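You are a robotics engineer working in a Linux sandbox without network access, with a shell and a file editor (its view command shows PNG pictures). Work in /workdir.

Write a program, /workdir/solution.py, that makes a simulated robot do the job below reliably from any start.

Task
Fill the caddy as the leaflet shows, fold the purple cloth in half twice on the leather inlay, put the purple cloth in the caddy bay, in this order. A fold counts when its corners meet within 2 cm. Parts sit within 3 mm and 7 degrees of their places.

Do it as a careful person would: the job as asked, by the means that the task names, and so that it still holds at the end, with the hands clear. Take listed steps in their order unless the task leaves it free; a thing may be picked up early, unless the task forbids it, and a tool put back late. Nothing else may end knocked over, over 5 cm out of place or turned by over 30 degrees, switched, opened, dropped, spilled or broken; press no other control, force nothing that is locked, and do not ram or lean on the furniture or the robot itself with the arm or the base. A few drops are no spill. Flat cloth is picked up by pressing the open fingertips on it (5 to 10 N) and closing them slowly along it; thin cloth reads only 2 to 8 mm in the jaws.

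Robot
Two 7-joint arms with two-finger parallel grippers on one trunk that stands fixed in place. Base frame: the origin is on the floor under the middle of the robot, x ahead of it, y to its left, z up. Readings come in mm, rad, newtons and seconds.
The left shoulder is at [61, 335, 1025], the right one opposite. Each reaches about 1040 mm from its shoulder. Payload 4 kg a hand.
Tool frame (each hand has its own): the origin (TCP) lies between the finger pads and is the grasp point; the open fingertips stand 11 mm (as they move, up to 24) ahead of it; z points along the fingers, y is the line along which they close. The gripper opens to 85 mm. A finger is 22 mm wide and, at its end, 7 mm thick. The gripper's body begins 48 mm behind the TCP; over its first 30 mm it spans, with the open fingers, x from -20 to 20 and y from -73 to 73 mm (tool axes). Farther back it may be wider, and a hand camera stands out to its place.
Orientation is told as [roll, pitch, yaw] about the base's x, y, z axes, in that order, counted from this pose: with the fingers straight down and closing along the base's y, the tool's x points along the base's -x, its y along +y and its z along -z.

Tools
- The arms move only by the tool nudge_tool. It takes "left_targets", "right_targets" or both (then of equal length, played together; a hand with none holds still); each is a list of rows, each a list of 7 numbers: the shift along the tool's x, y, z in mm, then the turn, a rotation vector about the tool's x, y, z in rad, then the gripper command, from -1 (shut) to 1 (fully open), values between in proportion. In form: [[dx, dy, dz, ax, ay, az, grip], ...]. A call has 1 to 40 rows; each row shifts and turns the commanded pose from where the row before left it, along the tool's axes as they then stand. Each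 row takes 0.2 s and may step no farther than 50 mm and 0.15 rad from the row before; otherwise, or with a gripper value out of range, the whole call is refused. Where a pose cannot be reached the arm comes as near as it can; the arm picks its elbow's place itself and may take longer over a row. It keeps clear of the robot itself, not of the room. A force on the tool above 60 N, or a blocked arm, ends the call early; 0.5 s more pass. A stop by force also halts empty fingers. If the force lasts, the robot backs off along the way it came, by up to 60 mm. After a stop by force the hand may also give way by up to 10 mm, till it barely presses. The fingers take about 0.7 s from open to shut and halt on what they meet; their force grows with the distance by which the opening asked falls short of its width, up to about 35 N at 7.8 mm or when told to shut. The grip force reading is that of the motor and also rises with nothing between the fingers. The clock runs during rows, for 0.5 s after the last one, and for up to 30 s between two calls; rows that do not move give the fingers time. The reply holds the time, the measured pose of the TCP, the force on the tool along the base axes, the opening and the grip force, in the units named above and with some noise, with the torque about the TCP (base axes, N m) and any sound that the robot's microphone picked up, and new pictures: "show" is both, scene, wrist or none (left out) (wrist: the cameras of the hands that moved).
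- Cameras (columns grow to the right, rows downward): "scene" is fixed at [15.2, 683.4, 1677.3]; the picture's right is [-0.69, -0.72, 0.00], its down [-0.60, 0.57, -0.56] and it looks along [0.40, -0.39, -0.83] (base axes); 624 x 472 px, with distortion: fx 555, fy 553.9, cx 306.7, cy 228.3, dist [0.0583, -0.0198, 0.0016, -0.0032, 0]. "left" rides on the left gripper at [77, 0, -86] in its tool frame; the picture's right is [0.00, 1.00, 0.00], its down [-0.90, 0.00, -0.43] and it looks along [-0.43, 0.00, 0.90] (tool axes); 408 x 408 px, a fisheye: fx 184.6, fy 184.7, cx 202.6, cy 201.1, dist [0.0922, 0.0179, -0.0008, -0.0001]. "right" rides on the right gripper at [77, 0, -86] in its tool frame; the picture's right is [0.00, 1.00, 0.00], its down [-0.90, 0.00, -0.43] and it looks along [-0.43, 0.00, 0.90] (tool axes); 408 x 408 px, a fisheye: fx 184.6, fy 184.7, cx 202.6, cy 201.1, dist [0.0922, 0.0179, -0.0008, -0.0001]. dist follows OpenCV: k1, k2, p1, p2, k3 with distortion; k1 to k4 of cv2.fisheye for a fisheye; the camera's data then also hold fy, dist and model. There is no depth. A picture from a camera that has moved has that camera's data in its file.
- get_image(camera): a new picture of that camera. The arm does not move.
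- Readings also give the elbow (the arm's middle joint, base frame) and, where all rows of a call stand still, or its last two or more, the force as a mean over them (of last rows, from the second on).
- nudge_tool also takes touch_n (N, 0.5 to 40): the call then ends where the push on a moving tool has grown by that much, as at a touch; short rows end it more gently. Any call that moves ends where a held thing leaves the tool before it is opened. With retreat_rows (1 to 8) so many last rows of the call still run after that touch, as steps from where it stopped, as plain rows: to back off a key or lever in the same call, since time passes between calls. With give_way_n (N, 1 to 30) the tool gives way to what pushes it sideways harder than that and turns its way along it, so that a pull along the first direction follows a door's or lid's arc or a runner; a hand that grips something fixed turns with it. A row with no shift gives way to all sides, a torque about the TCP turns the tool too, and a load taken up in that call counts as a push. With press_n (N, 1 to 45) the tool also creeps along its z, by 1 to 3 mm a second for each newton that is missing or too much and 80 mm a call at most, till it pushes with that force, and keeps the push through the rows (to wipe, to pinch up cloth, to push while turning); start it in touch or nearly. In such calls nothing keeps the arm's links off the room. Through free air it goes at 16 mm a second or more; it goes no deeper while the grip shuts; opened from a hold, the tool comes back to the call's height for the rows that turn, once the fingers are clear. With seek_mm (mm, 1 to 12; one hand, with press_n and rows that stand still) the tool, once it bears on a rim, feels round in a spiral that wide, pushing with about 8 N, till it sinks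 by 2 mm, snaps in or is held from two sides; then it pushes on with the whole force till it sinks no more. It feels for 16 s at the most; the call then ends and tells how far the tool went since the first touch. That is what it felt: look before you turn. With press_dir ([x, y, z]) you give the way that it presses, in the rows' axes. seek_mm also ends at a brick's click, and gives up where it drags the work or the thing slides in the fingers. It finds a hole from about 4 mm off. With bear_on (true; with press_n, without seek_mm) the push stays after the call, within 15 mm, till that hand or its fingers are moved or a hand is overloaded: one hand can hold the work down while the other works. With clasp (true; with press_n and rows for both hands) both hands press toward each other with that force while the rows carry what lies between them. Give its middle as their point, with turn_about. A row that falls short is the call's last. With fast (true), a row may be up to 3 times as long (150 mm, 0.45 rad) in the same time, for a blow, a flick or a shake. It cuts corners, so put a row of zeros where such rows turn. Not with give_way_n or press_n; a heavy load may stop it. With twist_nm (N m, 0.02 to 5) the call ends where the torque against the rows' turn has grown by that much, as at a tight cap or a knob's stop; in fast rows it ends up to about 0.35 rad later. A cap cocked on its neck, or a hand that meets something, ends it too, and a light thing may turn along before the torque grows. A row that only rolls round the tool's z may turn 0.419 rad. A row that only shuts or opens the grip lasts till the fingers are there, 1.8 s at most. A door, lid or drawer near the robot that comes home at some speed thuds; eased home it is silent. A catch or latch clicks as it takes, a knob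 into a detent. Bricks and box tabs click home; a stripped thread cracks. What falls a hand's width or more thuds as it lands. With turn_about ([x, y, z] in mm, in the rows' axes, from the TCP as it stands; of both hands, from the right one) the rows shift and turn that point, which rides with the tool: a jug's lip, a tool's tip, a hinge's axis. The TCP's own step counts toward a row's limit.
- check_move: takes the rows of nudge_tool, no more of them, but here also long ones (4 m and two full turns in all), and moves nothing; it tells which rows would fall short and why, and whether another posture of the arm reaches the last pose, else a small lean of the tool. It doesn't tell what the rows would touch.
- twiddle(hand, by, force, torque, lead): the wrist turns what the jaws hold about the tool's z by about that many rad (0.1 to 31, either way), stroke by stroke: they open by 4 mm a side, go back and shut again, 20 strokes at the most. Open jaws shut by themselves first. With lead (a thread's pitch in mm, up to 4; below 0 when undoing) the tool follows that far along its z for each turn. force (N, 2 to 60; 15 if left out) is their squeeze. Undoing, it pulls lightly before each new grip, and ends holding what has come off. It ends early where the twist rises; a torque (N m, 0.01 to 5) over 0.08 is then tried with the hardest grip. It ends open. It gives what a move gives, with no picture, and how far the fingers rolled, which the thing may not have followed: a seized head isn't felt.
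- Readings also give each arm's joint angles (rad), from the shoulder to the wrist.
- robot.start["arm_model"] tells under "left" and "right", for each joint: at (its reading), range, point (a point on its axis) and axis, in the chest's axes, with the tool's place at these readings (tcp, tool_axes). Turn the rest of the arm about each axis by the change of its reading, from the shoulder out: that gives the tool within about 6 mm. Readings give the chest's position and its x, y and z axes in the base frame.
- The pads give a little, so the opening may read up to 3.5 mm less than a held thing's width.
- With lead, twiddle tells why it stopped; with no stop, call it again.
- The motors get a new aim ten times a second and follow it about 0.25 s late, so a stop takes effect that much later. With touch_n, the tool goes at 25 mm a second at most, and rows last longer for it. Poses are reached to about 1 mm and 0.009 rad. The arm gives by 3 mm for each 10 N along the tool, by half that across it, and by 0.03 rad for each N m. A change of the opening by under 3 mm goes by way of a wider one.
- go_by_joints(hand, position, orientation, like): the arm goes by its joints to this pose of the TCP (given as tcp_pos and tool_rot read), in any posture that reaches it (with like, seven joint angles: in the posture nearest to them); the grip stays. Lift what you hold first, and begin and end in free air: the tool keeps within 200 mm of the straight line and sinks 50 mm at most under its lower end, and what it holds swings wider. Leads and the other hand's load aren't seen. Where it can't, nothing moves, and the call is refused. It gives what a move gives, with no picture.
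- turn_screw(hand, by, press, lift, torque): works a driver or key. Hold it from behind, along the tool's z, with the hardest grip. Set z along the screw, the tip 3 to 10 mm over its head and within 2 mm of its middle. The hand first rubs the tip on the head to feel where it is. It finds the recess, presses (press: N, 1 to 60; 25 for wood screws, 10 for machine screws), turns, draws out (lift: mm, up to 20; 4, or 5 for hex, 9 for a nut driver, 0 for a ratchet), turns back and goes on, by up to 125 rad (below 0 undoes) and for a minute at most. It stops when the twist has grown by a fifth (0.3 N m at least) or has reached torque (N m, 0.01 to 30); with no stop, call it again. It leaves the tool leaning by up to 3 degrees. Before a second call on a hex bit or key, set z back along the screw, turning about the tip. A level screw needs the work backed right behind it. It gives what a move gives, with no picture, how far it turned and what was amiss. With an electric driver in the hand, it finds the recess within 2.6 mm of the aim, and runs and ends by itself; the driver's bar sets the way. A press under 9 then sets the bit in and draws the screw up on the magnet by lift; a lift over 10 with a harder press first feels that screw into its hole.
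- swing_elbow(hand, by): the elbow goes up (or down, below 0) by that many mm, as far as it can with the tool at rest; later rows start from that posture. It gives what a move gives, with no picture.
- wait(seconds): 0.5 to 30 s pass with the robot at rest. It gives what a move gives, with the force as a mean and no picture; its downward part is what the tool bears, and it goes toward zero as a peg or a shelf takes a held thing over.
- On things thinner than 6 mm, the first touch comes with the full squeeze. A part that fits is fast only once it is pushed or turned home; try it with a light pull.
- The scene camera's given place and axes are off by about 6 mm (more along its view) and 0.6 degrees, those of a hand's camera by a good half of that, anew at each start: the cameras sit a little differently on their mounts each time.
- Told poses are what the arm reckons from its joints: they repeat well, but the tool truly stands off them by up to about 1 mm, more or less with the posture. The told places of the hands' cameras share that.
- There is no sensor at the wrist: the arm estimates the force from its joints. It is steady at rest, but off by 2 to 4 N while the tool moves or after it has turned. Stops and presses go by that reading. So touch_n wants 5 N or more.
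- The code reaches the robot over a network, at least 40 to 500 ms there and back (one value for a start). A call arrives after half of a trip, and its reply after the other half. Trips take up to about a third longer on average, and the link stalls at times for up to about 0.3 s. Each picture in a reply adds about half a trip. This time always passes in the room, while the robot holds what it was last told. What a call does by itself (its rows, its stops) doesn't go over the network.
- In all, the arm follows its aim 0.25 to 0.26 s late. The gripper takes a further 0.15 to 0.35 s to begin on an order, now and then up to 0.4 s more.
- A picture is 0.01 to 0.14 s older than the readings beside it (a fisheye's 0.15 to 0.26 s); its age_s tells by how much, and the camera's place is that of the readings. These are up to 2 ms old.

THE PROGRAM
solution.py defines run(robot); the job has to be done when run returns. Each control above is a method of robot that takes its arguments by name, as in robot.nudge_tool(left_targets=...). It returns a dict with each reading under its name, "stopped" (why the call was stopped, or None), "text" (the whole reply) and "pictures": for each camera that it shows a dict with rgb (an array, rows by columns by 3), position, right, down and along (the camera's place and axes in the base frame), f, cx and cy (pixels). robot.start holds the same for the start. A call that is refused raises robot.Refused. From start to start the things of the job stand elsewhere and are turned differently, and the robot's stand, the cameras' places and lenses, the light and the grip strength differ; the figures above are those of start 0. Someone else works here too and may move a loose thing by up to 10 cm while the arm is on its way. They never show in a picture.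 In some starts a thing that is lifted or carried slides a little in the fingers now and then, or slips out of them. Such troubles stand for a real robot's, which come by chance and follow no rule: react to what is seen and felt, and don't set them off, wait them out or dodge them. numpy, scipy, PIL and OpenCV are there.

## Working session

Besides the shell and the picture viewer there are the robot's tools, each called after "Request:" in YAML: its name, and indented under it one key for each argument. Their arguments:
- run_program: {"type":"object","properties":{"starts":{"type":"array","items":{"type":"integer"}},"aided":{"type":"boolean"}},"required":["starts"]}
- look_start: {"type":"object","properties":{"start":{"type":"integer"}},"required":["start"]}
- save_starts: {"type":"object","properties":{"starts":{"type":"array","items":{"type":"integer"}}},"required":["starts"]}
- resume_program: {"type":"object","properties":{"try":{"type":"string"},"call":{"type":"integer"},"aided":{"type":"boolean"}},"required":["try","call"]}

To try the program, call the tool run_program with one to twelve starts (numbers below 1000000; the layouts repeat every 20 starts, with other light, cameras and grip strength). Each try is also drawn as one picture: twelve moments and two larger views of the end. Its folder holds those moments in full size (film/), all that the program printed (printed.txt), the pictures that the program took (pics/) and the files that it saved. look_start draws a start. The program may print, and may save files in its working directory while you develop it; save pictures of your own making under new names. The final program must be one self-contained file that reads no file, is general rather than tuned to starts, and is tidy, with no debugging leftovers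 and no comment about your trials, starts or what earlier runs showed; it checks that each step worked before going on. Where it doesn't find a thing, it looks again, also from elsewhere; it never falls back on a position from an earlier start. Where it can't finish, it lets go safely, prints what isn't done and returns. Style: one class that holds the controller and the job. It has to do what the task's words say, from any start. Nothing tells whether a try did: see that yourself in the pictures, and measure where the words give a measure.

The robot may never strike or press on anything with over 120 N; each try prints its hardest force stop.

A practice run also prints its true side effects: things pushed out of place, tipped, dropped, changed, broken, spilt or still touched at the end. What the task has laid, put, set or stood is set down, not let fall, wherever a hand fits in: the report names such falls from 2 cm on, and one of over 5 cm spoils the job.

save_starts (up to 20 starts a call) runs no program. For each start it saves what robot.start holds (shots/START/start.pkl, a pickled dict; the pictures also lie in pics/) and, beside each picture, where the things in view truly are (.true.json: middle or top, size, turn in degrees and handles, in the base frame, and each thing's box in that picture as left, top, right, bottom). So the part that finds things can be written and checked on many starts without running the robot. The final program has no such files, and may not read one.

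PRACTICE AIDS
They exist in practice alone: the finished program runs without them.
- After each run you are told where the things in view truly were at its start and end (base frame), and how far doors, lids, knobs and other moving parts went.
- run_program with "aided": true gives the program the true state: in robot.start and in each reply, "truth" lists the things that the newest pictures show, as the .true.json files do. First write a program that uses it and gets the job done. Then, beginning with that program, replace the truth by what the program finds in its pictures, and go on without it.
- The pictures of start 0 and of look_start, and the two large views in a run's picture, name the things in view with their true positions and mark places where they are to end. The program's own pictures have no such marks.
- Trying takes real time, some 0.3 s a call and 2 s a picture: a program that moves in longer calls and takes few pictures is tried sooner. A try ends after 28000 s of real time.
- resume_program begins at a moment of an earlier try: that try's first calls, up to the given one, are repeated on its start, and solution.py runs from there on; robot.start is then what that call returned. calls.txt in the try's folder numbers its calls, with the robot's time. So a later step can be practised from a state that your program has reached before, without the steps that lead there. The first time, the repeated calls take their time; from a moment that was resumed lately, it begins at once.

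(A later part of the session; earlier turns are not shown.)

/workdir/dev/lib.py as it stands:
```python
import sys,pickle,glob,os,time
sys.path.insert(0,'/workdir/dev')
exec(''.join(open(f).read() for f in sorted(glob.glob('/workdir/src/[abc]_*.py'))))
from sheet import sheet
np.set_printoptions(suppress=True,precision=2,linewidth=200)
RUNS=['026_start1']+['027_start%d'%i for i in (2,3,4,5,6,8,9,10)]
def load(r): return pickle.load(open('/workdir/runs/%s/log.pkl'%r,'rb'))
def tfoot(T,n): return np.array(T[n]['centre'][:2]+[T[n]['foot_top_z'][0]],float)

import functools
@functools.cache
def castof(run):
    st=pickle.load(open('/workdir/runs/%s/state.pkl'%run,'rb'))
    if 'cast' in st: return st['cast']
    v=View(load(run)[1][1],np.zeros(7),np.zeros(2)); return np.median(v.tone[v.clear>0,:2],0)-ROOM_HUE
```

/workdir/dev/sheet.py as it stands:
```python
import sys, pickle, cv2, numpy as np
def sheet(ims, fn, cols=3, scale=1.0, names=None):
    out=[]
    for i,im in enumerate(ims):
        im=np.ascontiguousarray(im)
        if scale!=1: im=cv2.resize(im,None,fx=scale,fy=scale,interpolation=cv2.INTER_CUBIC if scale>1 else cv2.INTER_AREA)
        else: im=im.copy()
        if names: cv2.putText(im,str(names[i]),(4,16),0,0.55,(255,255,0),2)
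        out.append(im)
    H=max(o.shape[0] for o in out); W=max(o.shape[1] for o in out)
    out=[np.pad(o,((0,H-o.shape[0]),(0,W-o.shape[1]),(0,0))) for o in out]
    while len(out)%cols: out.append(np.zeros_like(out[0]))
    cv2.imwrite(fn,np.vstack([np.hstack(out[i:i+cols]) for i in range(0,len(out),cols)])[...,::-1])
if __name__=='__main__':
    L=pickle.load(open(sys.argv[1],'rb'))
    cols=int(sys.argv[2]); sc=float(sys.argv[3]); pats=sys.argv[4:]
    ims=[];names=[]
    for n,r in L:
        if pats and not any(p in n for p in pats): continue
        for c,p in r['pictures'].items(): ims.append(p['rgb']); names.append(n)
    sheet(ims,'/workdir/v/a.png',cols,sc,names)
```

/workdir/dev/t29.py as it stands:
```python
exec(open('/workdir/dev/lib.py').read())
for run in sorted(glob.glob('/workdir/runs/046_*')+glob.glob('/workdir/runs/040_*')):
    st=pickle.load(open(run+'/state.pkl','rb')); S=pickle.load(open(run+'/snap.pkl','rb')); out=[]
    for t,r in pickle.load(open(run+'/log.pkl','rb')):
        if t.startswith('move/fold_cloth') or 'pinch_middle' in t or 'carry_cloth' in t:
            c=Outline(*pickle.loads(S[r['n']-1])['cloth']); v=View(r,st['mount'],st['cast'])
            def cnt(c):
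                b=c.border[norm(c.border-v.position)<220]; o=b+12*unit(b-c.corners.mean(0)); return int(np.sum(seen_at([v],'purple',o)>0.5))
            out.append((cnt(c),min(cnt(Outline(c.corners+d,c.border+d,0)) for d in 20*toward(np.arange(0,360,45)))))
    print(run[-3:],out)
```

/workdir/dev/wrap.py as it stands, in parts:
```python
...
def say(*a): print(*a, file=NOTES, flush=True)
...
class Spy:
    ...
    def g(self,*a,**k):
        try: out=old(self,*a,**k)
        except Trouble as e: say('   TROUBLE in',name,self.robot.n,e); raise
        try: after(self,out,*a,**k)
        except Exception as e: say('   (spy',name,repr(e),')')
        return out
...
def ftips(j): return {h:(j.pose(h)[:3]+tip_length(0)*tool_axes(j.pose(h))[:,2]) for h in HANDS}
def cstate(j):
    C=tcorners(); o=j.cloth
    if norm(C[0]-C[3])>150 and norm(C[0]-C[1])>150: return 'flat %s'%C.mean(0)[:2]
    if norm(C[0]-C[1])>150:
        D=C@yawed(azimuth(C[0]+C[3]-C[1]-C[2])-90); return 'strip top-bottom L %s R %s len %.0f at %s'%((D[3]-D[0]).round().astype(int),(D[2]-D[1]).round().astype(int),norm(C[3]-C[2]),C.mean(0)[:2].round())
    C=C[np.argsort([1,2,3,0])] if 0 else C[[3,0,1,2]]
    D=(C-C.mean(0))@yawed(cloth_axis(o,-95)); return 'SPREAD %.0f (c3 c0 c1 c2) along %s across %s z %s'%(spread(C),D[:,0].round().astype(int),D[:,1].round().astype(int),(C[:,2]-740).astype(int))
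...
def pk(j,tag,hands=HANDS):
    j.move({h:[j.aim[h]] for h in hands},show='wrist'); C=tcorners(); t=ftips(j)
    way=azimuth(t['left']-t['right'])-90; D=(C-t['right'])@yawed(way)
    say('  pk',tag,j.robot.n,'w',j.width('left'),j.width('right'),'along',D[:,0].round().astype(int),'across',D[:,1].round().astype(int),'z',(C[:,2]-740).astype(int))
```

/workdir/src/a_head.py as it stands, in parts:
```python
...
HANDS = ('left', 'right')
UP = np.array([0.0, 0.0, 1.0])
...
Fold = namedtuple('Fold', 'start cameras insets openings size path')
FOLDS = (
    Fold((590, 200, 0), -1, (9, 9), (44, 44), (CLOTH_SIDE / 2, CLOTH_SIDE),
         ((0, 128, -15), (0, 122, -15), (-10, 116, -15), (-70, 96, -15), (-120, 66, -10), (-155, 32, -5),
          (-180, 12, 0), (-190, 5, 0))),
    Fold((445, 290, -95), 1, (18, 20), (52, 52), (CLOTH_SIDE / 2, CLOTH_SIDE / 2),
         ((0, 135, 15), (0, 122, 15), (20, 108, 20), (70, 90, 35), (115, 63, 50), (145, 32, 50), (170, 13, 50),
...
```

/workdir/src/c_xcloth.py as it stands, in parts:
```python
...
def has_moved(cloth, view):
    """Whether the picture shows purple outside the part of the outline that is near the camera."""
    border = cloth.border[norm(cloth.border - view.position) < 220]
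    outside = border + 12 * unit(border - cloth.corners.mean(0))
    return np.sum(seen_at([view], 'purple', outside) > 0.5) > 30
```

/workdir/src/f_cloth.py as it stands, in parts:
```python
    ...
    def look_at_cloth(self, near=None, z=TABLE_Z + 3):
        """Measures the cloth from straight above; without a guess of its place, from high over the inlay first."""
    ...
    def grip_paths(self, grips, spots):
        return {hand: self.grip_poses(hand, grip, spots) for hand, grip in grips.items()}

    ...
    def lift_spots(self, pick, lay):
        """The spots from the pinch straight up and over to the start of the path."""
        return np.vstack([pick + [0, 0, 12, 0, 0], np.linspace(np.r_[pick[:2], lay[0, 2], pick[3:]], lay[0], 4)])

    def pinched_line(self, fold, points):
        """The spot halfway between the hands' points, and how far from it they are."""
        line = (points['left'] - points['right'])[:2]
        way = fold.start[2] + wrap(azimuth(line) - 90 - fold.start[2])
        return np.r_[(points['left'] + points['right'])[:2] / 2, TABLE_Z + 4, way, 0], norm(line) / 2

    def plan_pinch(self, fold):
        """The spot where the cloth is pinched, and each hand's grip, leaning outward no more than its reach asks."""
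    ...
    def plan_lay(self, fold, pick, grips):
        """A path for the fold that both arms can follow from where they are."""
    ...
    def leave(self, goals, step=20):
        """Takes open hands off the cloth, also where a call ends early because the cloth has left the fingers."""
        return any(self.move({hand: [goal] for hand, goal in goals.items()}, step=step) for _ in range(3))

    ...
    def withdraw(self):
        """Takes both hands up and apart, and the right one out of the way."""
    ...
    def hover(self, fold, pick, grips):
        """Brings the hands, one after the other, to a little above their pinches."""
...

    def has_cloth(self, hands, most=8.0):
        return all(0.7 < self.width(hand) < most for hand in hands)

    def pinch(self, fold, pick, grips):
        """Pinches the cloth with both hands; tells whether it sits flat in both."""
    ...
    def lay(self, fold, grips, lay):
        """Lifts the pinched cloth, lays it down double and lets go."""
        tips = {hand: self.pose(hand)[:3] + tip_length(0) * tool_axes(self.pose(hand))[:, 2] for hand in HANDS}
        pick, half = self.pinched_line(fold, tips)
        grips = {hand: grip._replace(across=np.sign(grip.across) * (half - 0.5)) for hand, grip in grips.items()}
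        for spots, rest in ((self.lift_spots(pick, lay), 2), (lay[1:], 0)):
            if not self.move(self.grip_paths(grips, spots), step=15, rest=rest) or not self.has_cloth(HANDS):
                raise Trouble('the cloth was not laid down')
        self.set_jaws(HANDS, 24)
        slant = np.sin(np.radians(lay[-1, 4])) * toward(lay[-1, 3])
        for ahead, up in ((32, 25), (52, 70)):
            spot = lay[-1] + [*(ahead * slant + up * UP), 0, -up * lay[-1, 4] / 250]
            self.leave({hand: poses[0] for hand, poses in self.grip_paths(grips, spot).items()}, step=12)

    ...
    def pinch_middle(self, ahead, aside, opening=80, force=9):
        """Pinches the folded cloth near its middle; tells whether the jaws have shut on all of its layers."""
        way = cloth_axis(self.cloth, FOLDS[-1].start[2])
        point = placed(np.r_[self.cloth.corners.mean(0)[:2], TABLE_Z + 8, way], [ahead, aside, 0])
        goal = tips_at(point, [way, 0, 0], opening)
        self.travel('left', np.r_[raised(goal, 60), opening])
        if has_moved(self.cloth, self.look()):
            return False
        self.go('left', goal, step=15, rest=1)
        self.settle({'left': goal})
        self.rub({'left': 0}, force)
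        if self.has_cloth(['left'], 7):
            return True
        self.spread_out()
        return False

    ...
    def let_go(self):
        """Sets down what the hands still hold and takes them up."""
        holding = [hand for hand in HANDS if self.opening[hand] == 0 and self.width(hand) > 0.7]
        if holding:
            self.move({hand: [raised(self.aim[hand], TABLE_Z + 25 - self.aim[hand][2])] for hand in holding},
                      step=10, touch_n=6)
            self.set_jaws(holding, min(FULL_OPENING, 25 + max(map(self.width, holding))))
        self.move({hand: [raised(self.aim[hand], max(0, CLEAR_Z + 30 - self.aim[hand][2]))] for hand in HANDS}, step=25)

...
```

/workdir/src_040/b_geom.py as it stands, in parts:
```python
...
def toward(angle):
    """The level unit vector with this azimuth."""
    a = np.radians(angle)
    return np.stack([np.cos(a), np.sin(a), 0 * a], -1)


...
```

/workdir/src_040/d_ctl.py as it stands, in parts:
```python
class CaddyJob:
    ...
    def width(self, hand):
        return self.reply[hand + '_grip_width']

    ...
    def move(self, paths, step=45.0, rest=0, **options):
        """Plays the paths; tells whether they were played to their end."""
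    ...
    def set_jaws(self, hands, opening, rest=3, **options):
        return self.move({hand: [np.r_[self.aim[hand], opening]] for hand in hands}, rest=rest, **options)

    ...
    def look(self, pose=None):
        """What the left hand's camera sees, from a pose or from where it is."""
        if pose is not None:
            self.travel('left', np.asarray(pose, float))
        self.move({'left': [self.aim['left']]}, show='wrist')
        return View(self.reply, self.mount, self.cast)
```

```bash
cd /workdir && cat src/d_ctl.py && cat dev/wrap.py && cat mk.sh && cat dev/m3.py dev/m8.py dev/m9.py dev/m10.py dev/m11.py dev/cn.sh
```

```text
class CaddyJob:
    """The controller of both arms and the job that they do."""

    def __init__(self, robot):
        self.robot = robot
        self.reply = robot.start
        chest, chest_axes = np.array(self.reply['chest position']), np.array(self.reply['chest axes'])
        self.shoulder, self.aim, self.opening = {}, {}, {}
        for hand in HANDS:
            model = robot.start['arm_model'][hand]
            self.shoulder[hand] = chest + np.array(model['point'][1]) @ chest_axes
            self.opening[hand] = FULL_OPENING
            spin = np.sign(np.dot(model['axis'][6], -np.array(model['tool_axes'][2])))
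            heading = self.bearing(hand, self.reply[hand + '_tcp_pos'])
            heading += spin * np.degrees(self.reply[hand + '_joint angles'][6])
            self.aim[hand] = np.r_[0, 0, 0, heading, 0, 0]
            self.aim[hand] = self.pose(hand)
        self.mount, self.cast = np.zeros(7), np.zeros(2)
        self.inlay = self.caddy = self.leaflet = self.leaflet_points = self.held = self.cloth = None
        self.waiting = list(PARTS)  # the parts that are not in the caddy yet
        self.seen = {}  # where they were last seen

    # ------------------------------------------------------------ controller

    def bearing(self, hand, point):
        return azimuth(np.asarray(point, float)[:3] - self.shoulder[hand])

    def facing(self, hand, point, heading):
        """The heading, counted so that turning to it keeps the last joint off its end."""
        bearing = self.bearing(hand, point)
        return bearing + wrap(heading - bearing)

    def pose(self, hand):
        axes = Rotation.from_euler('xyz', self.reply[hand + '_tool_rot']).as_matrix() @ yawed(180)
        heading, roll, dip = Rotation.from_matrix(axes).as_euler('ZXY', degrees=True)
        heading = self.aim[hand][3] + wrap(heading - self.aim[hand][3])
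        return np.r_[self.reply[hand + '_tcp_pos'], heading, -dip, roll]

    def width(self, hand):
        return self.reply[hand + '_grip_width']

    def rows(self, paths, step, turn=0.14):
        """The rows that lead the hands together through their poses (each with or without an opening)."""
        rows = {hand: [] for hand in paths}
        at = {hand: np.r_[self.aim[hand], self.opening[hand]] for hand in paths}
        for goals in zip(*paths.values()):
            goals = {hand: np.r_[goal, at[hand][6]][:7] for hand, goal in zip(paths, goals)}
            count = max(max(norm(goals[h][:3] - at[h][:3]) / step,
                            np.radians(abs(goals[h][3:6] - at[h][3:6]).sum()) / turn) for h in paths)
            for hand, goal in goals.items():
                poses = np.linspace(at[hand], goal, max(1, int(np.ceil(count))) + 1)
                axes = tool_axes(poses)
                shifts = np.einsum('ni,nij->nj', np.diff(poses[:, :3], axis=0), axes[:-1])
                turns = Rotation.from_matrix(axes[:-1].transpose(0, 2, 1) @ axes[1:]).as_rotvec()
                grip = float(np.clip(2 * goal[6] / FULL_OPENING - 1, -1, 1))
                rows[hand] += [[*map(float, s), *map(float, t), grip] for s, t in zip(shifts, turns)]
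            at = goals
        return rows, at

    def move(self, paths, step=45.0, rest=0, **options):
        """Plays the paths; tells whether they were played to their end."""
        rows, ends = self.rows(paths, step)
        for hand in paths:
            rows[hand] += [[0.0] * 6 + rows[hand][-1][6:]] * rest
        for first in range(0, len(rows[hand]), 40):
            targets = {hand + '_targets': rows[hand][first:first + 40] for hand in paths}
            self.reply = self.robot.nudge_tool(**targets, **options)
            whole = not self.reply['stopped'] and 'out of reach' not in self.reply['text']
            if not whole:
                break
        for hand, end in ends.items():
            self.aim[hand], self.opening[hand] = end[:6], end[6]
            error = self.pose(hand) - end[:6]
            settled = whole and 'press_n' not in options and norm(error[:3]) < 3
            self.aim[hand] = end[:6] + error * (0.5 if settled else 1.0)
        return whole

    def in_reach(self, paths):
        rows, _ = self.rows(paths, 150, 0.4)
        return 'short' not in self.robot.check_move(**{hand + '_targets': rows[hand] for hand in paths})['text']

    def go(self, hand, *poses, **options):
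        """Leads a hand through free air."""
        if not self.move({hand: poses}, **options):
            raise Trouble(f"the {hand} hand did not get there: {self.reply['stopped'] or 'out of reach'}")

    def feel(self, hand, pose, force=8):
        """Leads a hand gently toward a pose; tells whether it touched something on the way."""
        return not self.move({hand: [pose]}, step=10, touch_n=force)

    def settle(self, goals, within=0.4):
        """Trims the hands until they read their goals."""
        for _ in range(3):
            if all(norm(self.pose(hand)[:3] - goal[:3]) < within for hand, goal in goals.items()):
                break
            self.move({hand: [goal] for hand, goal in goals.items()}, rest=1)

    def set_jaws(self, hands, opening, rest=3, **options):
        return self.move({hand: [np.r_[self.aim[hand], opening]] for hand in hands}, rest=rest, **options)

    def awkwardness(self, hand, poses, opening, obstacles, room=20.0):
        """For each pose, a cost of the arm's strain and of a tight fit; 10 and more means that it won't do."""
        strain = np.maximum(arm_strain(self.shoulder[hand], poses),
                            1 + (wrist_of(poses)[:, 1] - self.inlay[1] - SIDE_ROOM) / 60)
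        clearance = hand_clearance(poses, opening, obstacles)
        return strain + 2.5 * np.maximum(0, 1 - clearance / room) + 10 * (strain > 1) + 10 * (clearance < 1)

    def lift_elbow(self, hand):
        """Swings an elbow that stands out sideways up again, to keep it off the walls."""
        sideways = unit(np.cross(UP, wrist_of(self.aim[hand]) - self.shoulder[hand]))
        if abs((self.reply[hand + '_elbow'] - self.shoulder[hand]) @ sideways) > 110:
            self.reply = self.robot.swing_elbow(hand=hand, by=250)

    def travel(self, hand, goal, step=45.0):
        """Leads a hand over the parts and round the leaflet to a pose."""
        start = self.aim[hand]
        first, last = (raised(pose, max(0, CLEAR_Z - 15 - pose[2])) for pose in (start, goal[:6]))
        middle = (first + last) / 2
        if self.leaflet is not None:
            def cost(back):
                via = middle - [back, 0, 0, 0, 0, 0]
                poses = np.vstack([np.linspace(first, via, 8), np.linspace(via, last, 8)])
                return self.awkwardness(hand, poses, FULL_OPENING, self.leaflet_points, 50).mean() + abs(back) / 900
            middle[0] -= min((0, 50, 100, 160, 220, -60, -120), key=cost)
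        if first[2] > start[2] + 5:
            self.go(hand, first, step=step)
        self.lift_elbow(hand)
        self.go(hand, np.r_[middle, goal[6:]], last, goal[:6], step=step)

    def ease_arm(self, hand, pose):
        """Takes a free hand to a pose in the open and gives its arm an easy posture."""
        self.travel(hand, pose)
        here = self.reply[hand + '_tcp_pos'], self.reply[hand + '_tool_rot']
        if abs(np.subtract(self.reply[hand + '_joint angles'], EASY_JOINTS))[[2, 4, 5]].max() > 0.6:
            self.reply = self.robot.go_by_joints(hand=hand, position=here[0], orientation=here[1], like=EASY_JOINTS)
            self.aim[hand] = self.pose(hand)

    def look(self, pose=None):
        """What the left hand's camera sees, from a pose or from where it is."""
        if pose is not None:
            self.travel('left', np.asarray(pose, float))
        self.move({'left': [self.aim['left']]}, show='wrist')
        return View(self.reply, self.mount, self.cast)

# ======== development wrapper
import pickle, traceback, inspect
np.set_printoptions(suppress=True, precision=1, linewidth=250)
NOTES=open('notes.txt','w'); LOG=[]; T={}; JOB=[None]; SNAP={}; STATE=None; N0=0
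def freeze(j):
    d={k:v for k,v in j.__dict__.items() if k not in('robot','reply','leaflet_points')}
    d['seen']={PARTS.index(p):tuple(v) for p,v in j.seen.items()}; d['waiting']=[PARTS.index(p) for p in j.waiting]
    d['held']=j.held and (PARTS.index(j.held.part),*j.held[1:])
    d['cloth']=j.cloth and tuple(j.cloth)
    return pickle.dumps(d)
def thaw(j,b):
    import base64
    d=pickle.loads(base64.b64decode(b)); d.pop('leaflet_points',None)
    d['seen']={PARTS[i]:Sighting(*v) for i,v in d.get('seen',{}).items()}; d['waiting']=[PARTS[i] for i in d.get('waiting',[])]
    d['held']=d.get('held') and Hold(PARTS[d['held'][0]],*d['held'][1:])
    d['cloth']=d.get('cloth') and Outline(*d['cloth'])
    j.__dict__.update(d)
    if j.leaflet is not None: j.leaflet_points=leaflet_points(j.leaflet)
    for h in HANDS: j.aim[h]=j.pose(h)
def say(*a): print(*a, file=NOTES, flush=True)
def tfoot(n): return np.array(T[n]['centre'][:2]+[T[n]['foot_top_z'][0]],float)
class Spy:
    def __init__(s,r): s.r=r; s.start=r.start; s.Refused=r.Refused; s.n=0; s.far=0; s.farn=0; s.was=set(); s.note(r.start,'start')
    def note(s,rep,name):
        j=JOB[0]; held=j.held.part.name if j and j.held else None
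        for t in rep.get('truth',[]):
            o=T.get(t['name'])
            if o and 'centre' in t and t['name']!=held and t['name'] not in s.was and 'cloth' not in t['name'] and norm(np.array(t['centre'])-o['centre'])>3: say('   MOVED',s.n,rep['t'],t['name'],o['centre'],t['centre'],o.get('yaw'),t.get('yaw'),'tilt',t.get('tilt'),'tcp',rep['left_tcp_pos'])
            T[t['name']]=t
            if t['name']!=held: s.was.discard(t['name'])
        if held: s.was.add(held)
        if rep.get('pictures') and name!='start':
            st=[f.function for f in inspect.stack()[2:7]]
            r={k:v for k,v in rep.items() if k!='truth'}; r['T']=dict(T); r['n']=s.n; r['held']=held
            LOG.append(('/'.join(x for x in st if x not in('look','f','<listcomp>','g'))[:40],r))
    def __getattr__(s,name):
        def f(**k):
            j=JOB[0]
            if j: SNAP[s.n]=freeze(j)
            s.n+=1
            rep=getattr(s.r,name)(**k)
            if name!='check_move':
                if (rep['stopped'] and 'touch_n' not in k) or ('out of reach' in rep['text'] and name!='swing_elbow'): say('   STOP',s.n,rep['t'],name,(rep['stopped'] or rep['text'][-300:])[:200],rep['left_tcp_pos'])
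                if name=='go_by_joints': say('   joints',k['hand'],s.n,rep[k['hand']+'_joint angles'])
                for l in rep['text'].split('\n'):
                    if 'sound' in l or 'heard' in l: say('   SOUND',s.n,l[:150])
                s.note(rep,name)
                if j and j.inlay is not None and rep['left_elbow'][1]-j.inlay[1]>s.far: s.far=rep['left_elbow'][1]-j.inlay[1]; s.farn=s.n
            return rep
        return f
def spy(name,after):
    old=getattr(CaddyJob,name)
    def g(self,*a,**k):
        try: out=old(self,*a,**k)
        except Trouble as e: say('   TROUBLE in',name,self.robot.n,e); raise
        try: after(self,out,*a,**k)
        except Exception as e: say('   (spy',name,repr(e),')')
        return out
    setattr(CaddyJob,name,g)
def _scan(j,o,**k): say('scan',j.robot.n,' '.join('%s %.2f%s e%.0f'%(p.name[:3],s.score,'L'*int(s.axis[2]<.5),norm((middle_of(p,s)-T[p.name]['centre'])[:2]) if p.name in T else -1) for p,s in j.seen.items()))
def _grasp(j,o,p):
    s=j.seen[p]; say(p.name[:6],j.robot.n,'t%.0f'%j.reply['t'],'score %.2f %.1f'%(s.score,s.contrast),'err',(middle_of(p,s)-T[p.name]['centre']) if p.name in T else '','pose',j.aim['left'][3:5],'hold',np.array(j.held[1:]),'w',j.width('left'),'q',np.array(j.reply['left_joint angles'])[[2,4,5,6]])
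spy('scan',_scan); spy('grasp',_grasp)
spy('survey',lambda j,o:say('survey',j.robot.n,j.inlay,j.leaflet,j.caddy,np.round(j.mount*[1,1,1,10,10,10,100],1)))
spy('insert',lambda j,o:say('      in',o,j.robot.n,j.aim['left'][3:5],j.caddy))
spy('set_down',lambda j,o:say('      set down',j.robot.n,j.aim['left']))
spy('find_holes',lambda j,o,v:say('   find_holes',j.robot.n,j.caddy))
def run(robot):
    j=JOB[0]=CaddyJob(Spy(robot))
    if STATE:
        import base64
        j.which=int(np.argmin([norm(pickle.loads(base64.b64decode(b))['aim']['left'][:3]-robot.start['left_tcp_pos']) for b,n in STATE])); w=j.which
        thaw(j,STATE[w][0]); j.robot.n=STATE[w][1]; j.which=w
    try: main(j)
    except Exception: say(traceback.format_exc()); print(traceback.format_exc()[-600:])
    say('end',j.robot.n,j.reply['t'],'elbow',j.robot.far,j.robot.farn)
    st={k:v for k,v in j.__dict__.items() if k not in('robot','reply','seen','waiting','held','cloth')}
    SNAP[j.robot.n]=freeze(j); pickle.dump(SNAP,open('snap.pkl','wb')); pickle.dump(st,open('state.pkl','wb')); pickle.dump(LOG,open('log.pkl','wb'))

def tcorners(): return np.array(T['purple cloth']['own_corners'])
def spread(C): return max(norm(a-b) for a in C for b in C)
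def pairs(C): return np.array([norm(C[i]-C[k]) for i in range(4) for k in range(i)])
def ftips(j): return {h:(j.pose(h)[:3]+tip_length(0)*tool_axes(j.pose(h))[:,2]) for h in HANDS}
def cstate(j):
    C=tcorners(); o=j.cloth
    if norm(C[0]-C[3])>150 and norm(C[0]-C[1])>150: return 'flat %s'%C.mean(0)[:2]
    if norm(C[0]-C[1])>150:
        D=C@yawed(azimuth(C[0]+C[3]-C[1]-C[2])-90); return 'strip top-bottom L %s R %s len %.0f at %s'%((D[3]-D[0]).round().astype(int),(D[2]-D[1]).round().astype(int),norm(C[3]-C[2]),C.mean(0)[:2].round())
    C=C[np.argsort([1,2,3,0])] if 0 else C[[3,0,1,2]]
    D=(C-C.mean(0))@yawed(cloth_axis(o,-95)); return 'SPREAD %.0f (c3 c0 c1 c2) along %s across %s z %s'%(spread(C),D[:,0].round().astype(int),D[:,1].round().astype(int),(C[:,2]-740).astype(int))
spy('look_at_cloth',lambda j,o,*a:say('cloth',j.robot.n,'size',cloth_size(o,cloth_axis(o,0)).round().astype(int),cstate(j)))
spy('plan_lay',lambda j,o,*a:say('  lay',j.robot.n,o[0,[0,1,3]],'lean',[g.lean for g in a[2].values()],'half %.0f'%a[2]['left'].across))
RUB0=CaddyJob.rub
def _rub(j,o,op,f):
    if f>6: say('  rub',j.robot.n,'w',[j.width(h) for h in op])
spy('rub',_rub)
def _pm(j,o,ahead,aside,*a,**k):
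    way=cloth_axis(j.cloth,-95); B=(j.cloth.border-j.cloth.corners.mean(0))@yawed(way)-[ahead,aside,0]; y=B[abs(B[:,0])<12,1]
    say('  pinch_middle',o,ahead,aside,a,'edges %.1f %.1f'%(y[y>0].mean(),y[y<0].mean()))
spy('pinch_middle',_pm)
def peek(j,tag,m,way,hands=('left',)):
    j.move({h:[j.aim[h]] for h in hands},show='wrist'); C=tcorners()
    say('  ',tag,'w',[j.width(h) for h in hands],((C-np.r_[m[:2],740])@yawed(way)).round().astype(int).tolist(),'spread %.0f'%spread(C))
def pk(j,tag,hands=HANDS):
    j.move({h:[j.aim[h]] for h in hands},show='wrist'); C=tcorners(); t=ftips(j)
    way=azimuth(t['left']-t['right'])-90; D=(C-t['right'])@yawed(way)
    say('  pk',tag,j.robot.n,'w',j.width('left'),j.width('right'),'along',D[:,0].round().astype(int),'across',D[:,1].round().astype(int),'z',(C[:,2]-740).astype(int))
#!/bin/bash
# mk.sh [devmain [run call]...]
cd /workdir; if [ -n "$1" ]; then cat src/[a-z]_*.py dev/wrap.py dev/$1.py > solution.py; else cat src/[a-z]_*.py > solution.py; fi
if [ -n "$2" ]; then shift; python - "$@" >> solution.py <<'P'
import sys,pickle,base64,os
a=sys.argv[1:]; S=[]
for r,n in zip(a[::2],a[1::2]):
    S.append((base64.b64encode(pickle.load(open('runs/'+r+'/snap.pkl','rb'))[int(n)]),int(n)))
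print('\nSTATE=%r'%S)
P
fi
python -c "import ast;ast.parse(open('solution.py').read())"; python -m pyflakes solution.py 2>/dev/null | head
def main(j):
    j.fold_cloth(FOLDS[1])
    j.stow_cloth()
def pk(j,tag,order):
    j.move({'left':[j.aim['left']]},show='wrist'); C=tcorners()[order]; t=ftips(j)
    way=azimuth(t['left']-t['right'])-90; D=(C-t['right'])@yawed(way)
    sp=spread(C) if order[1]==3 and j.which==0 else max(norm(C[0]-C[1]),norm(C[2]-C[3]))
    say('  ',tag,'w',j.width('left'),j.width('right'),'along',D[:,0].round().astype(int),'across',D[:,1].round().astype(int),'spread %.0f'%sp)
def cycles(j,fold,grips,trials,order):
    pk(j,'pinch',order)
    pick,half=j.pinched_line(fold,ftips(j))
    G={h:g._replace(across=np.sign(g.across)*(half-0.7)) for h,g in grips.items()}
    base=np.array(FOLDS[1].path,float); base[:,2]/=50
    if fold.cameras<0: base[:,:2]=FOLDS[0].path and np.array(FOLDS[0].path)[:,:2]
    j.move(j.grip_paths(G,pick+[0,0,130,0,0]),step=15)
    for start,sign,rolls,tilt,drift in trials:
        P={}
        for h,r,sd in zip(HANDS,rolls,(1,-1)):
            st=np.array([start[0],start[1],741,start[2]],float)
            sp=np.c_[placed(st,np.c_[sign*base[:,0],drift*base[:,0]/base[-1,0],base[:,1]+sd*tilt/2*np.clip(base[:,1]/110,0,1)]),np.full(len(base),st[3]),sign*r*base[:,2]]
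            P[h]=j.grip_poses(h,G[h],sp)
        if not j.move({h:p[:1]+[0,0,8,0,0,0] for h,p in P.items()},step=30,rest=2): say('   short'); continue
        ok=j.move(P,step=20); pk(j,'%s %s tilt %d drift %d %s'%(sign,rolls,tilt,drift,ok),order)
        j.move({h:np.array([p[4]+[0,0,50,0,0,0],p[0]+[0,0,8,0,0,0]]) for h,p in P.items()},step=30)
def main(j):
    if j.which==0:
        fold=FOLDS[1]._replace(openings=(50,50),insets=(18,11))
        old=pinch_points
        def pp(c,f):
            p=old(c,f); p['left']=p['left']+6*toward(-95); return p
        globals()['pinch_points']=pp
        pick,grips=j.plan_pinch(fold); j.hover(fold,pick,grips)
        j.pinch(fold,pick,grips)
        F=(445,290,-95); B=(445,80,-95)
        cycles(j,fold,grips,[(F,1,(50,50),0,0),(F,1,(50,0),0,0),(F,1,(0,0),0,0),(B,-1,(0,0),0,0),(B,-1,(40,0),0,0),(B,-1,(0,0),14,0),(B,-1,(0,0),-14,0),(B,-1,(0,0),0,50)],[0,3,2,1])
    else:
        fold=FOLDS[0]
        j.look_at_cloth(None,743)
        pick,grips=j.plan_pinch(fold); j.hover(fold,pick,grips)
        j.pinch(fold,pick,grips)
        F=(340,200,0); B=(520,200,0)
        cycles(j,fold,grips,[(F,1,(0,0),0,0),(F,1,(20,20),0,0),(F,1,(45,0),0,0),(F,1,(45,20),0,0),(B,-1,(0,0),0,0),(B,-1,(40,40),0,0),(F,1,(0,0),0,0)],[0,3,1,2])
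def main(j):
    global CARRY_GRIPS
    rng=np.random.default_rng(int(abs(j.reply['left_tcp_pos'][0]*1000+j.reply['right_tcp_pos'][1]*77)))
    a=int(rng.integers(-9,10)); h=int(rng.choice([0,15]))
    CARRY_GRIPS=[(h,(a+d+9)%19-9) for d in (0,7,3,11,14)]
    j.work()
def main(j):
    fold=FOLDS[0]
    pick,grips=j.plan_pinch(fold); j.hover(fold,pick,grips); lay=j.plan_lay(fold,pick,grips); j.look()
    j.pinch(fold,pick,grips); pk(j,'pinch')
    pick,half=j.pinched_line(fold,ftips(j))
    G={h:g._replace(across=np.sign(g.across)*(half-0.5)) for h,g in grips.items()}
    j.move(j.grip_paths(G,j.lift_spots(pick,lay)),step=15,rest=2); pk(j,'hang')
    j.move(j.grip_paths(G,lay[1:5]),step=15); pk(j,'mid')
    j.move(j.grip_paths(G,lay[5:]),step=15); pk(j,'end')
    j.set_jaws(HANDS,24); pk(j,'open')
    j.lift_hands(HANDS,60); pk(j,'up')
def main(j):
    fold=FOLDS[0]
    pick,grips=j.plan_pinch(fold); j.hover(fold,pick,grips); j.look()
    for inset,shift,W,force in ((15,0,44,9),(15,3,44,9),(15,-3,44,9),(15,6,44,9),(21,0,44,9),(21,3,44,9),(21,-3,44,9),(15,0,54,9),(15,0,34,9),(15,0,44,6),(15,0,44,14),(9,0,44,9)):
        C=tcorners(); L,R=(C[0]+C[3])/2,(C[1]+C[2])/2; u=unit((L-R)*[1,1,0]); e=np.cross(u,UP)
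        pts={'left':L-u*(inset+4)+e*shift,'right':R+u*(inset-4)+e*shift}
        pick,half=j.pinched_line(fold,pts); grips={h:g._replace(across=np.sign(g.across)*half) for h,g in grips.items()}
        goals={h:j.grip_poses(h,grips[h],pick,W)[0] for h in HANDS}
        j.move({h:[np.r_[raised(g,20),W]] for h,g in goals.items()},rest=2)
        j.move({h:[g] for h,g in goals.items()},step=15,rest=1); j.settle(goals)
        RUB0(j,dict.fromkeys(HANDS,0),force); j.look(); t=ftips(j); K=tcorners()
        dl=(K[[0,3]]-t['left'])@e; dr=(K[[1,2]]-t['right'])@e
        say(inset,shift,W,force,'w',j.width('left'),j.width('right'),'len %.0f %.0f'%(norm(C[0]-C[3]),norm(C[1]-C[2])),'far-near L %.0f R %.0f'%(dl.sum(),dr.sum()),'moved',((K-C)@e).round().astype(int),'tips',np.array([(t[h]-pts[h])@e for h in HANDS]))
        RUB0(j,dict.fromkeys(HANDS,W+10),4); j.lift_hands(HANDS,25); j.look()
#!/bin/bash
# cloth notes of a run number
for R in /workdir/runs/$1_*; do echo "== ${R##*/}"; grep -E "TROUBLE|STOP|MOVED|SOUND|set down|^cloth|  lay|rub|pinch_m|Error|^end|spy|^VAR" $R/notes.txt | grep -v "held thing left" | awk '/MOVED/{if(m++>2)next}1' | cut -c1-150; done
```

```bash
cd /workdir && sed -i 's/view\.position/view.place/' src/c_xcloth.py && sed -i 's/v\.position/v.place/' dev/t29.py && ./mk.sh && time python3 dev/t29.py
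```

```text
152 [(0, 0), (0, 0), (0, 0), (0, 0), (0, 99), (38, 59)]
153 [(0, 0), (0, 0), (0, 0), (0, 93)]
155 [(0, 0), (0, 0), (0, 25), (0, 64), (35, 82)]
159 [(0, 0), (3, 7), (0, 94)]
201 [(0, 0), (0, 0), (0, 0), (0, 0), (0, 0), (0, 0)]
202 [(0, 0)]
203 [(0, 0), (0, 0)]
204 [(0, 0), (0, 0), (0, 0), (0, 0), (0, 0), (0, 0)]
205 [(0, 0), (0, 0), (0, 0), (0, 0), (0, 0), (0, 0)]
206 [(0, 0), (0, 0), (0, 111), (18, 83)]
real	0m3.907s
user	0m1.896s
sys	0m0.546s
```

```bash
cd /workdir && cat dev/p1.py && cat > /tmp/e1.py <<'E'
exec(open('/workdir/dev/p1.py').read())
E
python3 - <<'E'
import re
p='/workdir/src/a_head.py'; s=open(p).read()
s=s.replace("Fold((445, 290, -95), 1, (18, 20), (52, 52)","Fold((445, 290, -95), 1, (27, 18), (56, 52)")
open(p,'w').write(s)
p='/workdir/src/f_cloth.py'; s=open(p).read()
s=s.replace("""    def has_cloth(self, hands, most=8.0):
        return all(0.7 < self.width(hand) < most for hand in hands)
""","""    def has_cloth(self, hands, least=1.0, most=8.0):
        return all(least <= self.width(hand) < most for hand in hands)
""")
s=s.replace("rest=rest) or not self.has_cloth(HANDS):","rest=rest) or not self.has_cloth(HANDS, 0.3):")
s=s.replace("if self.has_cloth(['left'], 7):","if self.has_cloth(['left'], most=7):")
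s=s.replace("if self.opening[hand] == 0 and self.width(hand) > 0.7]","if self.opening[hand] == 0]")
open(p,'w').write(s)
E
cat > dev/m12.py <<'E'
def main(j):
    fold=FOLDS[1]
    say(cstate(j) if 'purple cloth' in T else '')
    pick,grips=j.plan_pinch(fold); j.hover(fold,pick,grips); lay=j.plan_lay(fold,pick,grips); j.look()
    ok=j.pinch(fold,pick,grips); pk(j,'pinch')
    if not ok: return
    pick,half=j.pinched_line(fold,ftips(j))
    G={h:g._replace(across=np.sign(g.across)*(half-0.5)) for h,g in grips.items()}
    j.move(j.grip_paths(G,j.lift_spots(pick,lay)),step=15,rest=2); pk(j,'hang')
    j.move(j.grip_paths(G,lay[1:]),step=15); pk(j,'end')
    j.set_jaws(HANDS,24)
    slant = np.sin(np.radians(lay[-1, 4])) * toward(lay[-1, 3])
    for ahead, up in ((32, 25), (52, 70)):
        spot = lay[-1] + [*(ahead * slant + up * UP), 0, -up * lay[-1, 4] / 250]
        j.leave({hand: poses[0] for hand, poses in j.grip_paths(G, spot).items()}, step=12)
    j.withdraw(); j.look_at_cloth(0.75 * lay[-1] + 0.25 * lay[0])
E
./mk.sh m12 046_start201 201 046_start205 190 046_start204 218; ls runs | tail -15
```

```text
import re
def sub(f,a,b):
    s=open('/workdir/src/'+f).read(); assert s.count(a)==1,(f,a,s.count(a)); open('/workdir/src/'+f,'w').write(s.replace(a,b))
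def between(f,a,b,new):
    s=open('/workdir/src/'+f).read(); i=s.index(a); k=s.index(b,i); open('/workdir/src/'+f,'w').write(s[:i]+new+s[k:])
040_start155
040_start159
041_start153
042_start153
043_start153
044_start153
045_start153
046_start201
046_start202
046_start203
046_start204
046_start205
046_start206
047_start203
048_start203
```

Request:
resume_program:
  try: "046_start201"
  call: 201
  aided: true

```text
start 201: the program ran to its end; ended at 463 s after 28 calls; force stops 0; side effects: none; picture: runs/049_start201/film.png
truly, at the start (base frame, mm): silver dip jar middle [315.0, 94.0, 765.0], turned -146.0 degrees; polish bottle middle [469.0, 126.0, 781.0], turned 57.0 degrees; rinse bottle middle [457.0, -129.0, 777.0], turned 115.0 degrees; rouge stick middle [281.0, -82.0, 773.0], turned -134.0 degrees; swab tube middle [557.0, -22.0, 776.0], turned 141.0 degrees; wax stick middle [341.0, -49.0, 774.0], turned -45.0 degrees; dusting brush middle [375.0, -237.0, 776.0], turned 149.0 degrees; purple cloth middle [422.0, 228.0, 740.0], its own corners [[294.0, 359.0, 741.0], [289.0, 110.0, 740.0], [542.0, 103.0, 741.0], [546.0, 352.0, 742.0]], 100% lying open; leather inlay top [420.0, 230.0, 740.0], turned -90.0 degrees; caddy bay top [359.0, 520.0, 745.0], turned -90.0 degrees; caddy middle [415.0, 520.0, 754.0], turned -90.0 degrees; grey goods tray middle [415.0, -44.0, 745.0], turned -90.0 degrees; silver care set leaflet middle [764.0, 305.0, 873.0], turned -85.0 degrees
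truly, at the end (base frame, mm): silver dip jar middle [539.0, 580.0, 770.0], turned -151.0 degrees; polish bottle middle [542.0, 517.0, 785.0], turned 0.0 degrees; rinse bottle middle [541.0, 459.0, 782.0], turned 119.0 degrees; rouge stick middle [482.0, 586.0, 774.0], turned -131.0 degrees; swab tube middle [482.0, 538.0, 777.0], turned 118.0 degrees; wax stick middle [482.0, 493.0, 775.0], turned -16.0 degrees; dusting brush middle [480.0, 451.0, 781.0], turned -120.0 degrees; purple cloth middle [417.0, 172.0, 749.0], its own corners [[410.0, 292.0, 741.0], [341.0, 188.0, 741.0], [497.0, 197.0, 741.0], [502.0, 193.0, 744.0]], 37% lying open; leather inlay top [420.0, 230.0, 740.0], turned -90.0 degrees; caddy bay top [359.0, 520.0, 745.0], turned -90.0 degrees; grey goods tray middle [415.0, -44.0, 745.0], turned -90.0 degrees; caddy middle [415.0, 520.0, 754.0], turned -90.0 degrees
```

Request:
resume_program:
  try: "046_start205"
  call: 190
  aided: true

```text
start 205: the program ran to its end; ended at 464 s after 24 calls; force stops 0; side effects: none; picture: runs/050_start205/film.png
truly, at the start (base frame, mm): silver dip jar middle [776.0, -57.0, 765.0], turned -7.0 degrees; polish bottle middle [453.0, -70.0, 784.0], turned -68.0 degrees; rinse bottle middle [548.0, -198.0, 777.0], turned -89.0 degrees; rouge stick middle [370.0, -169.0, 769.0], turned -134.0 degrees; swab tube middle [388.0, -38.0, 772.0], turned -109.0 degrees; wax stick middle [645.0, -82.0, 774.0], turned 52.0 degrees; dusting brush middle [716.0, 121.0, 776.0], turned -76.0 degrees; purple cloth middle [580.0, 127.0, 740.0], its own corners [[445.0, 250.0, 741.0], [454.0, 1.0, 741.0], [706.0, 8.0, 741.0], [697.0, 256.0, 742.0]], 100% lying open; leather inlay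 top [570.0, 180.0, 740.0], turned -90.0 degrees; caddy bay top [509.0, 470.0, 745.0], turned -90.0 degrees; caddy middle [565.0, 470.0, 754.0], turned -90.0 degrees; silver care set leaflet middle [887.0, 261.0, 873.0], turned -83.0 degrees
truly, at the end (base frame, mm): silver dip jar middle [689.0, 530.0, 770.0], turned -7.0 degrees; polish bottle middle [691.0, 467.0, 785.0], turned -115.0 degrees; rinse bottle middle [692.0, 408.0, 782.0], turned -115.0 degrees; rouge stick middle [632.0, 536.0, 774.0], turned -112.0 degrees; swab tube middle [630.0, 489.0, 777.0], turned -152.0 degrees; wax stick middle [630.0, 443.0, 775.0], turned 72.0 degrees; dusting brush middle [630.0, 401.0, 781.0], turned -87.0 degrees; purple cloth middle [445.0, 149.0, 749.0], its own corners [[455.0, 237.0, 741.0], [502.0, 208.0, 741.0], [520.0, 188.0, 741.0], [494.0, 202.0, 744.0]], 28% lying open; leather inlay top [570.0, 180.0, 740.0], turned -90.0 degrees; caddy bay top [508.0, 470.0, 745.0], turned -90.0 degrees; grey goods tray middle [565.0, -95.0, 745.0], turned -90.0 degrees; caddy middle [565.0, 470.0, 754.0], turned -90.0 degrees
```

Request:
resume_program:
  try: "046_start204"
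  call: 218
  aided: true

```text
start 204: the program ran to its end; ended at 580 s after 25 calls; force stops 0; side effects: none; picture: runs/051_start204/film.png
truly, at the start (base frame, mm): silver dip jar middle [395.0, 97.0, 765.0], turned 7.0 degrees; polish bottle middle [562.0, -178.0, 780.0], turned -68.0 degrees; rinse bottle middle [558.0, 99.0, 778.0], turned 170.0 degrees; rouge stick middle [392.0, 12.0, 773.0], turned -128.0 degrees; swab tube middle [639.0, 164.0, 773.0], turned -56.0 degrees; wax stick middle [427.0, -41.0, 774.0], turned -137.0 degrees; dusting brush middle [484.0, 7.0, 780.0], turned -77.0 degrees; purple cloth middle [546.0, 206.0, 740.0], its own corners [[385.0, 292.0, 741.0], [456.0, 53.0, 741.0], [698.0, 122.0, 741.0], [627.0, 361.0, 742.0]], 100% lying open; leather inlay top [520.0, 230.0, 740.0], turned -90.0 degrees; caddy bay top [459.0, 520.0, 745.0], turned -90.0 degrees; caddy middle [515.0, 520.0, 754.0], turned -90.0 degrees; grey goods tray middle [492.0, -39.0, 745.0], turned -90.0 degrees
truly, at the end (base frame, mm): silver dip jar middle [639.0, 585.0, 770.0], turned 6.0 degrees; polish bottle middle [642.0, 523.0, 785.0], turned 171.0 degrees; rinse bottle middle [640.0, 465.0, 782.0], turned 174.0 degrees; rouge stick middle [581.0, 593.0, 774.0], turned -118.0 degrees; swab tube middle [581.0, 545.0, 777.0], turned -108.0 degrees; wax stick middle [581.0, 499.0, 775.0], turned -149.0 degrees; dusting brush middle [581.0, 457.0, 781.0], turned 21.0 degrees; purple cloth middle [431.0, 146.0, 745.0], its own corners [[506.0, 195.0, 741.0], [471.0, 210.0, 741.0], [511.0, 173.0, 741.0], [500.0, 190.0, 743.0]], 29% lying open; leather inlay top [520.0, 230.0, 740.0], turned -90.0 degrees; caddy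 bay top [458.0, 526.0, 745.0], turned -90.0 degrees; grey goods tray middle [492.0, -39.0, 745.0], turned -90.0 degrees; caddy middle [515.0, 526.0, 754.0], turned -90.0 degrees
```

```bash
cd /workdir; for r in runs/049* runs/050* runs/051*; do echo == $r; cat $r/notes.txt | cut -c1-200; done; cat dev/pick.py
```

```text
== runs/049_start201
strip top-bottom L [-2 -2  2] R [ 3 -1  1] len 249 at [507. 206.]
  lay 207 [445. 290. -95.] lean [10, 10] half 41
   STOP 213 428.6 nudge_tool stopped in row 18 (right hand): the held thing left the tool; the commanded pose is now the measured one [492.4, 205.0, 766.9]
  rub 214 w [1.9, 1.6]
  pk pinch 215 w 1.9 1.6 along [-115  109  106  -94] across [77 82 94 84] z [1 1 1 3]
  pk hang 217 w 1.9 1.6 along [-42  75   9 -26] across [ -8 -51 101  91] z [ 1  1 36 45]
  pk end 219 w 1.9 1.6 along [-183  -74  -94  -90] across [  0 -59  94  97] z [1 1 1 2]
cloth 229 size [153 212] SPREAD 161 (c3 c0 c1 c2) along [ 55 -78 -25  48] across [ 42  15 -98  40] z [4 1 1 1]
end 229 462.9 elbow 100.0 202
== runs/050_start205
strip top-bottom L [-1 -3  2] R [ 3 -2  1] len 249 at [516. 208.]
  lay 195 [468.2 290.  -95. ] lean [10, 10] half 41
  rub 201 w [2.4, 2.4]
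  pk pinch 202 w 2.4 2.4 along [-113   94   94  -93] across [70 86 92 78] z [1 1 2 3]
  pk hang 204 w 2.4 2.4 along [-24  -2  -1 -25] across [27 80 95 72] z [10 28 38 53]
  pk end 206 w 2.4 2.4 along [-128 -104  -86  -94] across [27 77 96 70] z [1 1 1 4]
cloth 214 size [149 150] SPREAD 81 (c3 c0 c1 c2) along [  7 -27   0  20] across [  1 -39   9  28] z [4 1 1 1]
end 214 464.2 elbow 129.10000000000002 191
== runs/051_start204
strip top-bottom L [-5 -1  2] R [ 3 -1  1] len 250 at [509. 204.]
  lay 224 [445. 290. -95.] lean [10, 10] half 41
  rub 230 w [4.7, 7.4]
  pk pinch 231 w 4.7 7.4 along [-93 110  95 -95] across [109  77  99  97] z [1 1 1 3]
  pk hang 233 w 2.3 2.3 along [ -7   7   8 -15] across [107  65 108  90] z [38 15 47 43]
  pk end 235 w 2.3 2.3 along [ -94 -106  -73  -90] across [107  71 113 100] z [1 1 1 3]
cloth 243 size [142 135] SPREAD 54 (c3 c0 c1 c2) along [  2  -4 -15  17] across [  3   9 -28  16] z [3 1 1 1]
end 243 579.6 elbow 60.0 242
# pick.py cols scale run:n,n,... -> v/a.png
import sys,pickle
sys.path.insert(0,'/workdir/dev')
from sheet import sheet
ims=[];names=[]
for a in sys.argv[3:]:
    run,ns=a.split(':'); ns=[int(x) for x in ns.split(',')]
    for t,r in pickle.load(open('/workdir/runs/%s/log.pkl'%run,'rb')):
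        if r['n'] in ns:
            for c,p in r['pictures'].items(): ims.append(p['rgb']); names.append('%s %d %s'%(run[-3:],r['n'],c[0]))
sheet(ims,'/workdir/v/a.png',int(sys.argv[1]),float(sys.argv[2]),names)
```

```bash
cd /workdir && python3 dev/pick.py 4 1.0 049_start201:215,217 050_start205:202,204 051_start204:231,233
```

```text
(no output)
```

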